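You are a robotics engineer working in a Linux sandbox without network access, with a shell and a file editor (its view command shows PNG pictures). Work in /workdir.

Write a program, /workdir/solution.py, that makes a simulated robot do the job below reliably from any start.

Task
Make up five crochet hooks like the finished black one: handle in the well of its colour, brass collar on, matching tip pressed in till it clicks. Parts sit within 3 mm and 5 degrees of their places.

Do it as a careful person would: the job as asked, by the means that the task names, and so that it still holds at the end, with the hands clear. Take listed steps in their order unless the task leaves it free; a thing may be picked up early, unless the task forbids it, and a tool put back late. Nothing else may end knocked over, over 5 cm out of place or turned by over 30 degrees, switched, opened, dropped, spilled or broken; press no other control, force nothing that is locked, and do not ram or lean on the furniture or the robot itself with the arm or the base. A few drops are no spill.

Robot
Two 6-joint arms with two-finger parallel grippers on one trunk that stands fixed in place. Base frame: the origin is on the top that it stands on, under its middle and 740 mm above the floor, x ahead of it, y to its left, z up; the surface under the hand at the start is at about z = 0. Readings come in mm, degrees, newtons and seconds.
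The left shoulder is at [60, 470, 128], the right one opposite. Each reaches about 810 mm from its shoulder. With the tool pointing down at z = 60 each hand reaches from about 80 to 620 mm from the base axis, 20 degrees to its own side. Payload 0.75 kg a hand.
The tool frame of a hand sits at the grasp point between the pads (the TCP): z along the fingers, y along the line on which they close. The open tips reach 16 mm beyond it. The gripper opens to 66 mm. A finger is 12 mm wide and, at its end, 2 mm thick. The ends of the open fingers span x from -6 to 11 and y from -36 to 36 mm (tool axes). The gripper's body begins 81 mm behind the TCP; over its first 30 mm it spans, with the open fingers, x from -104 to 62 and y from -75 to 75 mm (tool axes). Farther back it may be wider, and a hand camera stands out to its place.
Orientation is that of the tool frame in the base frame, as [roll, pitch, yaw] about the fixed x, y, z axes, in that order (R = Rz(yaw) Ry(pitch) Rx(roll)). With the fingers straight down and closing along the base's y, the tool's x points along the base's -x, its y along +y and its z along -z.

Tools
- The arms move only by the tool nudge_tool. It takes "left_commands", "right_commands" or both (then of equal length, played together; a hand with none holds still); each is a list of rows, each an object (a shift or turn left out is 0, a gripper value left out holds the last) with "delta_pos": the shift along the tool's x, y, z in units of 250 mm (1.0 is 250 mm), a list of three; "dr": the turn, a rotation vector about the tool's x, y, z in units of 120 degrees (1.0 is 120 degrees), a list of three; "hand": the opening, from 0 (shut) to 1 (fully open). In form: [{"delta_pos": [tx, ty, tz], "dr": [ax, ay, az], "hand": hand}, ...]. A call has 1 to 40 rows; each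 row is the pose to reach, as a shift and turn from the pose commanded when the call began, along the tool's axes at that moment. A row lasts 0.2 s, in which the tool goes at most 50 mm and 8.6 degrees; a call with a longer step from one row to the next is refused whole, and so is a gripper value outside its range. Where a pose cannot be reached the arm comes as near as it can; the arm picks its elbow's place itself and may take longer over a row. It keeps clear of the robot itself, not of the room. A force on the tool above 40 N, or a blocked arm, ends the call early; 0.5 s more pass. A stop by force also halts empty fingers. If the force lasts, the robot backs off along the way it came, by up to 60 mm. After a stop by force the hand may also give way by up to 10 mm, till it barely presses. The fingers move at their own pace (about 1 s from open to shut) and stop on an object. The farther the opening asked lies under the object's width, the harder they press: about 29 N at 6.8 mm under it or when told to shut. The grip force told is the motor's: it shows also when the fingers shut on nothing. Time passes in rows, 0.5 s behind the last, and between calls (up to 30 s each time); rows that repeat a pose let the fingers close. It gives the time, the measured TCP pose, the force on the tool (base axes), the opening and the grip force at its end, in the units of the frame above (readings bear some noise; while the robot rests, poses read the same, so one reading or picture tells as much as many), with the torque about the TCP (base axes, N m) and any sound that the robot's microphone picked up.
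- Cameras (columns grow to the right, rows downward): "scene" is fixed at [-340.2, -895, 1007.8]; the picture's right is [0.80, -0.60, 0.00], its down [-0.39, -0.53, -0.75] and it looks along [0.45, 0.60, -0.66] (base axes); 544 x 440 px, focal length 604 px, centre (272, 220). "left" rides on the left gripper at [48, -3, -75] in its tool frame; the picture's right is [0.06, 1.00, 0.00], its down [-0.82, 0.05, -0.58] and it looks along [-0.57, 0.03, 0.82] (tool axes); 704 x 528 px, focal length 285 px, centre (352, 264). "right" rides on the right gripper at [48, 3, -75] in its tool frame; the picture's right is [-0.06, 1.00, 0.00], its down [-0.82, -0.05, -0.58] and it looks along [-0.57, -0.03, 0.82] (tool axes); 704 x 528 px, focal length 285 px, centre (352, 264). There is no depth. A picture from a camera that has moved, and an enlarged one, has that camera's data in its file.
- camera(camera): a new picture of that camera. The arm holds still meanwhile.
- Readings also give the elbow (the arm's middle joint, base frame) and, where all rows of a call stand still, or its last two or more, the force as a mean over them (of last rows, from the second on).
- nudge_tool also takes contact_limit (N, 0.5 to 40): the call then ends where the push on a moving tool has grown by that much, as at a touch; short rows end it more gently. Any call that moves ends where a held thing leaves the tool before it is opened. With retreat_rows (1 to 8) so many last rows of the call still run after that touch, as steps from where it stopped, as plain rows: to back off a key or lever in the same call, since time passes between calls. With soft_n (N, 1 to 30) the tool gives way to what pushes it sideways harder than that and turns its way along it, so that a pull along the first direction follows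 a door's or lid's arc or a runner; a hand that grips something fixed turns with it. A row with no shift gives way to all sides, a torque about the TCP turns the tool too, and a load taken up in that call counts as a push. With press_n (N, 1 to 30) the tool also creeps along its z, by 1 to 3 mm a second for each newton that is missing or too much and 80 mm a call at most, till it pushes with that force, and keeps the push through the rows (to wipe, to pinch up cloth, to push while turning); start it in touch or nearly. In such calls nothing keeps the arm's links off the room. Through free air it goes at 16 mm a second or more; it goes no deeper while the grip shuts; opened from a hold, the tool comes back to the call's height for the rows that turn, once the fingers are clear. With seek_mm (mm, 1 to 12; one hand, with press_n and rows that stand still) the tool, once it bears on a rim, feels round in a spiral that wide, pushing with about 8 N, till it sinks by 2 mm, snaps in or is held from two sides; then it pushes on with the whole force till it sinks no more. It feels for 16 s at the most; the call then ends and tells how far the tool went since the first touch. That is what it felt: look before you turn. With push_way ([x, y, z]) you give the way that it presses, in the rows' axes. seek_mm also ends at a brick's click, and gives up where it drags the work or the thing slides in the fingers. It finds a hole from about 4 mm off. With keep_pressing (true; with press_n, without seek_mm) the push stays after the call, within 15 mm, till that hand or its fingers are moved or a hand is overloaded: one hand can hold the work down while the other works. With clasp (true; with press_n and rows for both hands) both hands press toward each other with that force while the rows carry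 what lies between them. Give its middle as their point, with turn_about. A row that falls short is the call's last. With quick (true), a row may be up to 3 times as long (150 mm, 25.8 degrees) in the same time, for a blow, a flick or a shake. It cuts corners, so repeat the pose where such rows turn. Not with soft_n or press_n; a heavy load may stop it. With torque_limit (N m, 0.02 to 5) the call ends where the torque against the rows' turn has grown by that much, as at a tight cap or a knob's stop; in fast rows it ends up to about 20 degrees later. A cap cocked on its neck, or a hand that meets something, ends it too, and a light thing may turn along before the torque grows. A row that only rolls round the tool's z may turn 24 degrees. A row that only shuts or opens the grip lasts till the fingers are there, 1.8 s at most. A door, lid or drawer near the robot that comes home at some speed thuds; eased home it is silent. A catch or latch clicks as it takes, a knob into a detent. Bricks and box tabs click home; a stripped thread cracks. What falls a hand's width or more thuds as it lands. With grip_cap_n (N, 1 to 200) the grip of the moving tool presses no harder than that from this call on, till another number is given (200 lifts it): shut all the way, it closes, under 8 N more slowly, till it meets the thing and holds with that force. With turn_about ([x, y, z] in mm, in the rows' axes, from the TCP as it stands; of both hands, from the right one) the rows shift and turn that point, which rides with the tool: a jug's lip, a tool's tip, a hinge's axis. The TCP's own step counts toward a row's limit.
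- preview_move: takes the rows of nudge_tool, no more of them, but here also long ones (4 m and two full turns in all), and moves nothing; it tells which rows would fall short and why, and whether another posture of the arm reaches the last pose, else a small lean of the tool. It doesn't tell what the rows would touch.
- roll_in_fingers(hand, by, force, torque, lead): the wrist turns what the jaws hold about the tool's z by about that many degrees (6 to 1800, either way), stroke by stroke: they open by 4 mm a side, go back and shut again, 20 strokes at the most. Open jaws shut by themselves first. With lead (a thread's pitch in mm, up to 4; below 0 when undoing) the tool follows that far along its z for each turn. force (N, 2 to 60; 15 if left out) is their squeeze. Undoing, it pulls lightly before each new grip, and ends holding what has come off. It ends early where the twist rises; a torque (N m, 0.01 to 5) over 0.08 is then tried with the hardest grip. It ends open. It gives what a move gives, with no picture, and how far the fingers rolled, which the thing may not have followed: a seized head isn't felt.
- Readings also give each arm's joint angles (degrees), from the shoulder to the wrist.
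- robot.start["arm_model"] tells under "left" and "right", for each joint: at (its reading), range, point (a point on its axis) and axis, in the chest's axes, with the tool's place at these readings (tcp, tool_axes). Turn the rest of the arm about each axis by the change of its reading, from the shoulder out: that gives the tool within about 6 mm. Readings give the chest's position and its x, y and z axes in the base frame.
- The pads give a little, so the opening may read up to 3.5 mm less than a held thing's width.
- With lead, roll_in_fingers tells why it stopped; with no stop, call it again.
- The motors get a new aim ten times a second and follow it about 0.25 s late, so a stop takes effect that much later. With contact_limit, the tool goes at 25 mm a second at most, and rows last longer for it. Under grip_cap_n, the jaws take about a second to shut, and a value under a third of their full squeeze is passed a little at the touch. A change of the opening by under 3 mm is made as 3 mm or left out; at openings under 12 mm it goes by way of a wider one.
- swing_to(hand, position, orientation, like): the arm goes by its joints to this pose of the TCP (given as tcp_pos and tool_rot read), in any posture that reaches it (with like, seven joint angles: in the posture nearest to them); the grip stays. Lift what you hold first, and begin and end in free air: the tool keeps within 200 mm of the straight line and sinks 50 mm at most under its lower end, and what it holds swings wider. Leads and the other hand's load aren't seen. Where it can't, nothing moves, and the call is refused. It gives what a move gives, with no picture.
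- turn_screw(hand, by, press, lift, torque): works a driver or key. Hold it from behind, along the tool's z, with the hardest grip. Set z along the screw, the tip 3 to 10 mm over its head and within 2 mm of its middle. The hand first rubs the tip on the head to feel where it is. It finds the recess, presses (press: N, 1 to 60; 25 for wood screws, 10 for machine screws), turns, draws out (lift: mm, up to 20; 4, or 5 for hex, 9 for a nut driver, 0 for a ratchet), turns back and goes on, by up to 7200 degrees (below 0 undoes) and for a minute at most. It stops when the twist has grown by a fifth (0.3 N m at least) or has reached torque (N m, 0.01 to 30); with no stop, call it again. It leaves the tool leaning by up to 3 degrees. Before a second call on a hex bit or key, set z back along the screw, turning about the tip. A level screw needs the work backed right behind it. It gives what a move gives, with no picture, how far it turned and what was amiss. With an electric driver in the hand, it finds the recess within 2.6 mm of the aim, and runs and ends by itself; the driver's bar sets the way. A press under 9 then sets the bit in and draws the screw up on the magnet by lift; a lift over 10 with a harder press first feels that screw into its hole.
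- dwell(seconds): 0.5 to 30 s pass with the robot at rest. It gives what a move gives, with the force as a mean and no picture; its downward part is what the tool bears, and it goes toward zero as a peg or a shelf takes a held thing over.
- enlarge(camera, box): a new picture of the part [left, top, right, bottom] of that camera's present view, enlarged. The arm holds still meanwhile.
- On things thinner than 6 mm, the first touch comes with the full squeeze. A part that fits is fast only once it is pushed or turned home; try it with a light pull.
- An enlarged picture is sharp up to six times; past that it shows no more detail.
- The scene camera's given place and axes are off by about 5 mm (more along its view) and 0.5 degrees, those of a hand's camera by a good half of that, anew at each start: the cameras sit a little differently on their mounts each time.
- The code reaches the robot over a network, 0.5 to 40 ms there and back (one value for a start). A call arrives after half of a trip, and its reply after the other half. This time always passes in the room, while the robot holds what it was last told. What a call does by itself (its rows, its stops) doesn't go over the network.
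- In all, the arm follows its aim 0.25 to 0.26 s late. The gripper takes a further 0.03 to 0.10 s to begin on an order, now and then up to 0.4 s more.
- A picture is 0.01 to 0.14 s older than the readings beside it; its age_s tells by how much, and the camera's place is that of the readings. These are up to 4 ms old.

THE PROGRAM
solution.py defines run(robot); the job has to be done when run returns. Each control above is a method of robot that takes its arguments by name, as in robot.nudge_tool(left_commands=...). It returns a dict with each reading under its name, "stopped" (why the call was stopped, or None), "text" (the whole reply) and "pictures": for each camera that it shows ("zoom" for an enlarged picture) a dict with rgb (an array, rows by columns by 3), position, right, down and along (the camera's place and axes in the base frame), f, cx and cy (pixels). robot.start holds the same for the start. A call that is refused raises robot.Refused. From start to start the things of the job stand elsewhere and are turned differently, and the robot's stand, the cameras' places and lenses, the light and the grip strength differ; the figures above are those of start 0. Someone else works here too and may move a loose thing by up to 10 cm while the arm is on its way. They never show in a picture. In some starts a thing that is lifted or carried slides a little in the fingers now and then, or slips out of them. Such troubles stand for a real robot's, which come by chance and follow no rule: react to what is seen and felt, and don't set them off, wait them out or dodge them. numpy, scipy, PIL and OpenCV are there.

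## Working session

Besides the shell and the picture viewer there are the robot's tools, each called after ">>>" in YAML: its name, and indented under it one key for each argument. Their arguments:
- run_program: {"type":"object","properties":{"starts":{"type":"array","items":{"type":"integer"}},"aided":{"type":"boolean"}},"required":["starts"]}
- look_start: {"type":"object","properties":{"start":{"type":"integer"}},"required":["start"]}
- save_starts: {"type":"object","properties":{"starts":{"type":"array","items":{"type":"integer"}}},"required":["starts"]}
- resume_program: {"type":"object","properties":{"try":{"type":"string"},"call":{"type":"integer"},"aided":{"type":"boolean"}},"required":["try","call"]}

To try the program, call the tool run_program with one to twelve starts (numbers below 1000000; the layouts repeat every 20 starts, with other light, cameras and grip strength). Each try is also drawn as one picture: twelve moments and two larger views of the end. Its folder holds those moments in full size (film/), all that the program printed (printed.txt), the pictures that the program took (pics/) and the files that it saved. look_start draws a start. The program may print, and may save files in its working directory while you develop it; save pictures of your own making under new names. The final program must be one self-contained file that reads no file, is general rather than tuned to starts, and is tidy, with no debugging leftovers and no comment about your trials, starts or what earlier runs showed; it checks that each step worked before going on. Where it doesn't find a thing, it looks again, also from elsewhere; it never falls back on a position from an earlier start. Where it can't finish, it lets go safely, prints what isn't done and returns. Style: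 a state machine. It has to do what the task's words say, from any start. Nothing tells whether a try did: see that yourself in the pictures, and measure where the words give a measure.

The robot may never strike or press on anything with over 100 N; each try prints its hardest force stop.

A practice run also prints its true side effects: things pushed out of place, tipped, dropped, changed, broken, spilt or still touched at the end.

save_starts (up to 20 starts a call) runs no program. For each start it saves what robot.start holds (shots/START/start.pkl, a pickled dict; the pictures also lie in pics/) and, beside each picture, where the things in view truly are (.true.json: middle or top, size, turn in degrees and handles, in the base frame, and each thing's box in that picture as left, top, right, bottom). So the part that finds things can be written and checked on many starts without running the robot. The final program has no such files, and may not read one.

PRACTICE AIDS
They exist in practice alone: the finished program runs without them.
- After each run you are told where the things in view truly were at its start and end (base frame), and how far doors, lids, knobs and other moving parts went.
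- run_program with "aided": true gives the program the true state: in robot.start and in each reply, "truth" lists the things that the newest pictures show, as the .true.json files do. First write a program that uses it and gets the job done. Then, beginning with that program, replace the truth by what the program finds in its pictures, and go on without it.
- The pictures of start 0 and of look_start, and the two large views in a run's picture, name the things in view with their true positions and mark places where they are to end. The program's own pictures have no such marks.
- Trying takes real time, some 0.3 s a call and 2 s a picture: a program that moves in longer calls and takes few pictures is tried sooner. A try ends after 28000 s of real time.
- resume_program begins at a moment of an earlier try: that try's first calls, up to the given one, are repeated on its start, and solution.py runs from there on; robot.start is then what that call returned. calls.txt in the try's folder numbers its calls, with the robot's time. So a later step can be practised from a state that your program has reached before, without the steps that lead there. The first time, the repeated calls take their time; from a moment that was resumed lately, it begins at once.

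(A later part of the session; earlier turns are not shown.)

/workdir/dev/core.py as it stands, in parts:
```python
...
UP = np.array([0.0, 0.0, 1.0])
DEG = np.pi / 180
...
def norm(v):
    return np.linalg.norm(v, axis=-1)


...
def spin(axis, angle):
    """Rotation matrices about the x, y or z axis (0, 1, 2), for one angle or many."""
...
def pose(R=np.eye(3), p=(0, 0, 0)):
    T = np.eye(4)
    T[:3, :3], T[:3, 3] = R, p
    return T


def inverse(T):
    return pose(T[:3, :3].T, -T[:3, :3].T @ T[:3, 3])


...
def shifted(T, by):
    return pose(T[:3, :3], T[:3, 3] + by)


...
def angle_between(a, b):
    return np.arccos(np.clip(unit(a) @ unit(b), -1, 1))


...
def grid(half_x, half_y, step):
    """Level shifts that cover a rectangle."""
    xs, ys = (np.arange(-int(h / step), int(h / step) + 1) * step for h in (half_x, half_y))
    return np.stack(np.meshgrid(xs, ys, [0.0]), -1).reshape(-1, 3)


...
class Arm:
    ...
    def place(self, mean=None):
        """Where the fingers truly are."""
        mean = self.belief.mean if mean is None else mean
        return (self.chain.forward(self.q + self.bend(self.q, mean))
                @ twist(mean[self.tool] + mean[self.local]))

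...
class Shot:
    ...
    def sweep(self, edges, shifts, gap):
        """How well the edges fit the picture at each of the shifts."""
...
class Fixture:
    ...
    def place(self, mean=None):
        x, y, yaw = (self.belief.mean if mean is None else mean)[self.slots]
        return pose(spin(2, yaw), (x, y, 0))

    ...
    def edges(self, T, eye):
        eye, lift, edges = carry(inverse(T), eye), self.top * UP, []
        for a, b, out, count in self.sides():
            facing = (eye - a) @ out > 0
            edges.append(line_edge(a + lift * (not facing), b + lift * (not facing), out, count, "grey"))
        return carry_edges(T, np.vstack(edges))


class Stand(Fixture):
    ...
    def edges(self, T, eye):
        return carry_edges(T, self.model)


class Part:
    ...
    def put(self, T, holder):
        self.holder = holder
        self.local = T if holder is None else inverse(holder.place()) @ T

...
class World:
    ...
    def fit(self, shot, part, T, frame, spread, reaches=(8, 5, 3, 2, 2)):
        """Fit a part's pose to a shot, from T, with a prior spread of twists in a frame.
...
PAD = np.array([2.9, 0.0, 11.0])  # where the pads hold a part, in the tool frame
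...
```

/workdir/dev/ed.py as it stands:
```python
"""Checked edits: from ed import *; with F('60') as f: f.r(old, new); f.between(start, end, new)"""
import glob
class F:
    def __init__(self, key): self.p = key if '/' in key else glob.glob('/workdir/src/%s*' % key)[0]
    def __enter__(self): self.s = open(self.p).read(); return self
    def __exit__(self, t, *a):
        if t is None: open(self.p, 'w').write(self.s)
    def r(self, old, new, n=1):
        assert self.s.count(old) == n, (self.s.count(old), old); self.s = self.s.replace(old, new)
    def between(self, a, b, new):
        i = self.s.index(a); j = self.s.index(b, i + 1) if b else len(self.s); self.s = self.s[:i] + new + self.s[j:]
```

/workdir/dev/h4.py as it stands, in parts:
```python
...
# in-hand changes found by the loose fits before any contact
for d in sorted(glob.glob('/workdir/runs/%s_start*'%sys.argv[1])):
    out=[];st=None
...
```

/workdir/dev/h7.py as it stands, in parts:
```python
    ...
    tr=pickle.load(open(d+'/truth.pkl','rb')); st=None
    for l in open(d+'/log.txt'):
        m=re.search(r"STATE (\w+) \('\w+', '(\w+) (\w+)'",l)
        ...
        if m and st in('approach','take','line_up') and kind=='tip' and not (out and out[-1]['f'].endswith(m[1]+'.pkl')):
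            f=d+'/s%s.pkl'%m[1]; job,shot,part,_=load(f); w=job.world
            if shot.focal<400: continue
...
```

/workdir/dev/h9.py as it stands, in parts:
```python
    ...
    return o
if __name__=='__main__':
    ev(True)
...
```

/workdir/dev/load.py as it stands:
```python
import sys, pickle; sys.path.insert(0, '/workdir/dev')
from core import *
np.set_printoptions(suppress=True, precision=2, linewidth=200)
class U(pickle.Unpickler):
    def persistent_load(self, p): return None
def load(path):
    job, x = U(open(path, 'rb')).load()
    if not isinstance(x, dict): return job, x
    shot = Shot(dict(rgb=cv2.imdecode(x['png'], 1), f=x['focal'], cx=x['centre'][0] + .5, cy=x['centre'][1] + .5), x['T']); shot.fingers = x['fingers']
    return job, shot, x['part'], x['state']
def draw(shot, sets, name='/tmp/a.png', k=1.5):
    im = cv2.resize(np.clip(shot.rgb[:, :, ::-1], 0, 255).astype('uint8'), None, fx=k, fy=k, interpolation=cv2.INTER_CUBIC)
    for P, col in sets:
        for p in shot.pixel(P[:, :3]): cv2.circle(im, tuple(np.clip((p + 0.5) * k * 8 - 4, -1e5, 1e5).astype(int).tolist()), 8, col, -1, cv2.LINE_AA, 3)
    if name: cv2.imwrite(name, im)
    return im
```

```bash
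cd /workdir/dev; cat > h10.py <<'E'
from load import *
import glob,sys,re,time
def samples(run='023'):
    for d in sorted(glob.glob('/workdir/runs/%s_start*'%run)):
        st=None
        for l in open(d+'/log.txt'):
            m=re.search(r"STATE (\w+) \('\w+', '(\w+ \w+)'",l)
            if m:
                st=m[1]; name=m[2]
                if st=='take': n=0
            m=re.search(r"fit v(\d+).jpg (\w+ \w+)",l)
            if m and st=='line_up' and m[2]==name and n==0: n+=1; yield d+'/s%s.pkl'%m[1]
def measure(w,close,arm,part):
    T=part.place(); pads=arm.place()@pose(p=PAD)
    turn={"handle":0.08,"collar":0.03,"tip":0.04}[part.kind]
    spread=np.array([2,0.5,2,0.01,turn,0.01])
    _,kept,kn=w.fit(close,part,T,pads,spread/100,(3,))
    starts=[]
    for tilt in np.arange(-24,25,4)*DEG:
        S=pads@pose(spin(1,tilt))@inverse(pads)@T
        shifts=grid(4,30,1)@S[:3,:3][:,[0,2,1]].T*0+np.array([a*S[:3,2]+b*np.cross(S[:3,2],pads[:3,1]) for a in np.arange(-25,10,1) for b in np.arange(-4,4.1,1)]) if 0 else grid(4,25,1)@np.array([np.cross(S[:3,2],pads[:3,1]),S[:3,2],UP])
        e=part.edges(S,close.eye); sc=close.sweep(e,shifts,0.8)/len(e)
        starts.append((sc.max(),shifted(S,shifts[sc.argmax()])))
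    starts=[T]+[S for _,S in sorted(starts,key=lambda s:-s[0])[:2]]
    fits=[w.fit(close,part,S,pads,spread,(12,7,4,3)) for S in starts]
    return kept,kn,fits
if __name__=='__main__':
    rng=np.random.default_rng(0); R={}
    for f in list(samples())[::2]:
        job,close,_,_=load(f); w=job.world; arm=job.move.arm; part=job.move.part; T0=part.place(); pads=arm.place()@pose(p=PAD)
        for name,dz,tl in (('0',0,0),('2.5',2.5,0),('5',5,0),('12',12,0),('t8',0,8),('t-15+4',4,-15)):
            part.put(shifted(pads@pose(spin(1,tl*DEG))@inverse(pads)@T0,dz*UP),arm)
            kept,kn,fits=measure(w,close,arm,part)
            F,share,n=max(fits,key=lambda x:x[1]*x[2])
            R.setdefault((part.kind,name),[]).append((kept,share,n-kn,norm(F[:3,3]-T0[:3,3]),angle_between(F[:3,2],T0[:3,2])/DEG))
    for k,v in sorted(R.items()):
        v=np.array(v); print(k,len(v),'kept',np.percentile(v[:,0],[0,50,100]),'share',np.percentile(v[:,1],[0,50]),'gain',np.percentile(v[:,1]-v[:,0],[0,50,100]),'err',np.percentile(v[:,3],[50,90,100]),'ang',np.percentile(v[:,4],[50,100]))
E
time python3 h10.py
```

```text
('collar', '0') 16 kept [0.85 0.98 1.  ] share [0.83 1.  ] gain [-0.02  0.    0.11] err [0.44 0.79 8.8 ] ang [0.29 6.89]
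('collar', '12') 16 kept [0.   0.16 0.28] share [0.57 0.86] gain [0.4  0.75 0.89] err [ 2.31 11.26 11.4 ] ang [ 2.87 20.13]
('collar', '2.5') 16 kept [0.04 0.11 0.15] share [0.86 1.  ] gain [0.82 0.89 0.96] err [0.35 0.66 0.86] ang [0.29 0.67]
('collar', '5') 16 kept [0.04 0.13 0.22] share [0.86 1.  ] gain [0.78 0.84 0.96] err [0.36 0.73 0.81] ang [0.3  0.68]
('collar', 't-15+4') 16 kept [0.07 0.21 0.48] share [0.59 0.79] gain [0.21 0.61 0.93] err [ 9.78 11.76 12.13] ang [ 5.27 44.88]
('collar', 't8') 16 kept [0.1  0.24 0.48] share [0.83 1.  ] gain [0.48 0.72 0.86] err [0.48 0.85 8.8 ] ang [0.45 6.89]
('handle', '0') 22 kept [0.3  0.95 1.  ] share [0.91 0.97] gain [-0.05  0.    0.63] err [0.15 0.85 2.54] ang [0.1  0.51]
('handle', '12') 22 kept [0.21 0.37 0.69] share [0.91 0.97] gain [0.24 0.57 0.73] err [0.19 0.86 2.61] ang [0.11 0.51]
('handle', '2.5') 22 kept [0.2  0.49 0.66] share [0.91 0.97] gain [0.34 0.48 0.74] err [0.16 0.82 2.62] ang [0.1  0.51]
('handle', '5') 22 kept [0.19 0.45 0.67] share [0.79 0.97] gain [0.2  0.52 0.74] err [0.17 1.45 2.61] ang [0.1  1.77]
('handle', 't-15+4') 22 kept [0.07 0.17 0.34] share [0.91 0.96] gain [0.64 0.78 0.89] err [0.24 1.38 2.74] ang [0.09 1.38]
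('handle', 't8') 22 kept [0.02 0.12 0.36] share [0.91 0.97] gain [0.64 0.86 0.95] err [0.18 0.86 2.61] ang [0.11 0.51]
('tip', '0') 16 kept [0.25 0.93 1.  ] share [0.84 0.95] gain [-0.07  0.    0.75] err [0.29 1.38 1.57] ang [0.24 0.92]
('tip', '12') 16 kept [0.   0.06 0.2 ] share [0.47 0.94] gain [0.29 0.9  1.  ] err [ 1.2  15.84 17.98] ang [ 0.41 21.44]
('tip', '2.5') 16 kept [0.   0.34 0.41] share [0.84 0.99] gain [0.49 0.63 1.  ] err [0.98 1.39 1.5 ] ang [0.3  1.11]
('tip', '5') 16 kept [0.   0.04 0.22] share [0.38 0.96] gain [0.38 0.93 1.  ] err [ 0.78  1.4  11.75] ang [0.45 9.35]
('tip', 't-15+4') 16 kept [0.05 0.14 0.43] share [0.78 0.95] gain [0.46 0.77 0.94] err [ 0.68  1.71 14.88] ang [ 0.41 15.99]
('tip', 't8') 16 kept [0.03 0.07 0.23] share [0.47 0.87] gain [0.43 0.74 0.97] err [ 1.47 22.08 27.2 ] ang [ 0.43 17.45]
real	0m33.663s
user	0m38.636s
sys	0m0.524s
```

```bash
cd /workdir/dev; python3 - <<'E'
from ed import *
with F('/workdir/dev/h10.py') as f:
    f.between("    starts=[]\n","    return kept","""    fits=[]
    for tilt,slide in itertools.product((0,10,-10,20,-20,30,-30),(0,5,-5,10,15,20,25)):
        S=pads@pose(spin(1,tilt*DEG))@inverse(pads)@T@pose(p=-slide*UP)
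        if slide<part.length-part.hold+4+8*(part.kind=='collar'):
            fits.append(w.fit(close,part,S,pads,spread,(20,12,7,4,3)))
            if fits[-1][1]>0.83 and fits[-1][2]>=16: break
""")
    f.r("key=lambda x:x[1]*x[2]","key=lambda x:x[1]*min(x[2],16)")
E
time python3 h10.py
```

```text
('collar', '0') 16 kept [0.85 0.98 1.  ] share [0.86 1.  ] gain [0.   0.   0.11] err [0.38 0.63 0.92] ang [0.28 0.68]
('collar', '12') 16 kept [0.   0.16 0.28] share [0.86 1.  ] gain [0.58 0.81 1.  ] err [0.34 0.75 0.87] ang [0.29 0.67]
('collar', '2.5') 16 kept [0.04 0.11 0.15] share [0.86 1.  ] gain [0.82 0.89 0.96] err [0.34 0.66 0.87] ang [0.3  0.67]
('collar', '5') 16 kept [0.04 0.13 0.22] share [0.86 1.  ] gain [0.74 0.82 0.96] err [0.37 0.73 0.85] ang [0.3  0.67]
('collar', 't-15+4') 16 kept [0.07 0.21 0.48] share [0.86 1.  ] gain [0.52 0.74 0.93] err [0.47 0.91 1.9 ] ang [ 0.65 15.36]
('collar', 't8') 16 kept [0.1  0.24 0.48] share [0.85 1.  ] gain [0.48 0.74 0.86] err [0.4  0.62 1.04] ang [0.47 0.94]
('handle', '0') 22 kept [0.3  0.95 1.  ] share [0.91 0.97] gain [-0.02  0.    0.63] err [0.16 0.83 2.54] ang [0.09 0.51]
('handle', '12') 22 kept [0.21 0.37 0.69] share [0.91 0.97] gain [0.24 0.57 0.73] err [0.14 0.82 2.51] ang [0.07 0.51]
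('handle', '2.5') 22 kept [0.2  0.49 0.66] share [0.91 0.96] gain [0.34 0.48 0.74] err [0.14 0.81 2.5 ] ang [0.08 0.51]
('handle', '5') 22 kept [0.19 0.45 0.67] share [0.91 0.96] gain [0.32 0.52 0.74] err [0.14 0.78 2.54] ang [0.09 0.5 ]
('handle', 't-15+4') 22 kept [0.07 0.17 0.34] share [0.84 0.95] gain [0.64 0.77 0.93] err [0.17 0.85 2.46] ang [0.13 0.52]
('handle', 't8') 22 kept [0.02 0.12 0.36] share [0.91 0.96] gain [0.64 0.86 0.97] err [0.14 0.82 2.69] ang [0.08 0.51]
('tip', '0') 16 kept [0.25 0.93 1.  ] share [0.84 0.96] gain [-0.07  0.03  0.75] err [0.47 1.38 1.53] ang [0.23 1.06]
('tip', '12') 16 kept [0.   0.06 0.2 ] share [0.84 0.98] gain [0.73 0.92 1.  ] err [0.74 1.44 1.54] ang [0.25 1.05]
('tip', '2.5') 16 kept [0.   0.34 0.41] share [0.87 0.97] gain [0.45 0.63 1.  ] err [0.58 1.32 1.46] ang [0.28 1.12]
('tip', '5') 16 kept [0.   0.04 0.22] share [0.87 0.97] gain [0.65 0.94 1.  ] err [0.82 1.3  1.52] ang [0.31 1.16]
('tip', 't-15+4') 16 kept [0.05 0.14 0.43] share [0.84 1.  ] gain [0.57 0.8  0.95] err [1.23 7.61 8.01] ang [0.95 6.17]
('tip', 't8') 16 kept [0.03 0.07 0.23] share [0.85 0.94] gain [0.71 0.87 0.97] err [0.39 1.42 1.63] ang [0.26 1.16]
real	0m24.368s
user	0m24.419s
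sys	0m0.124s
```

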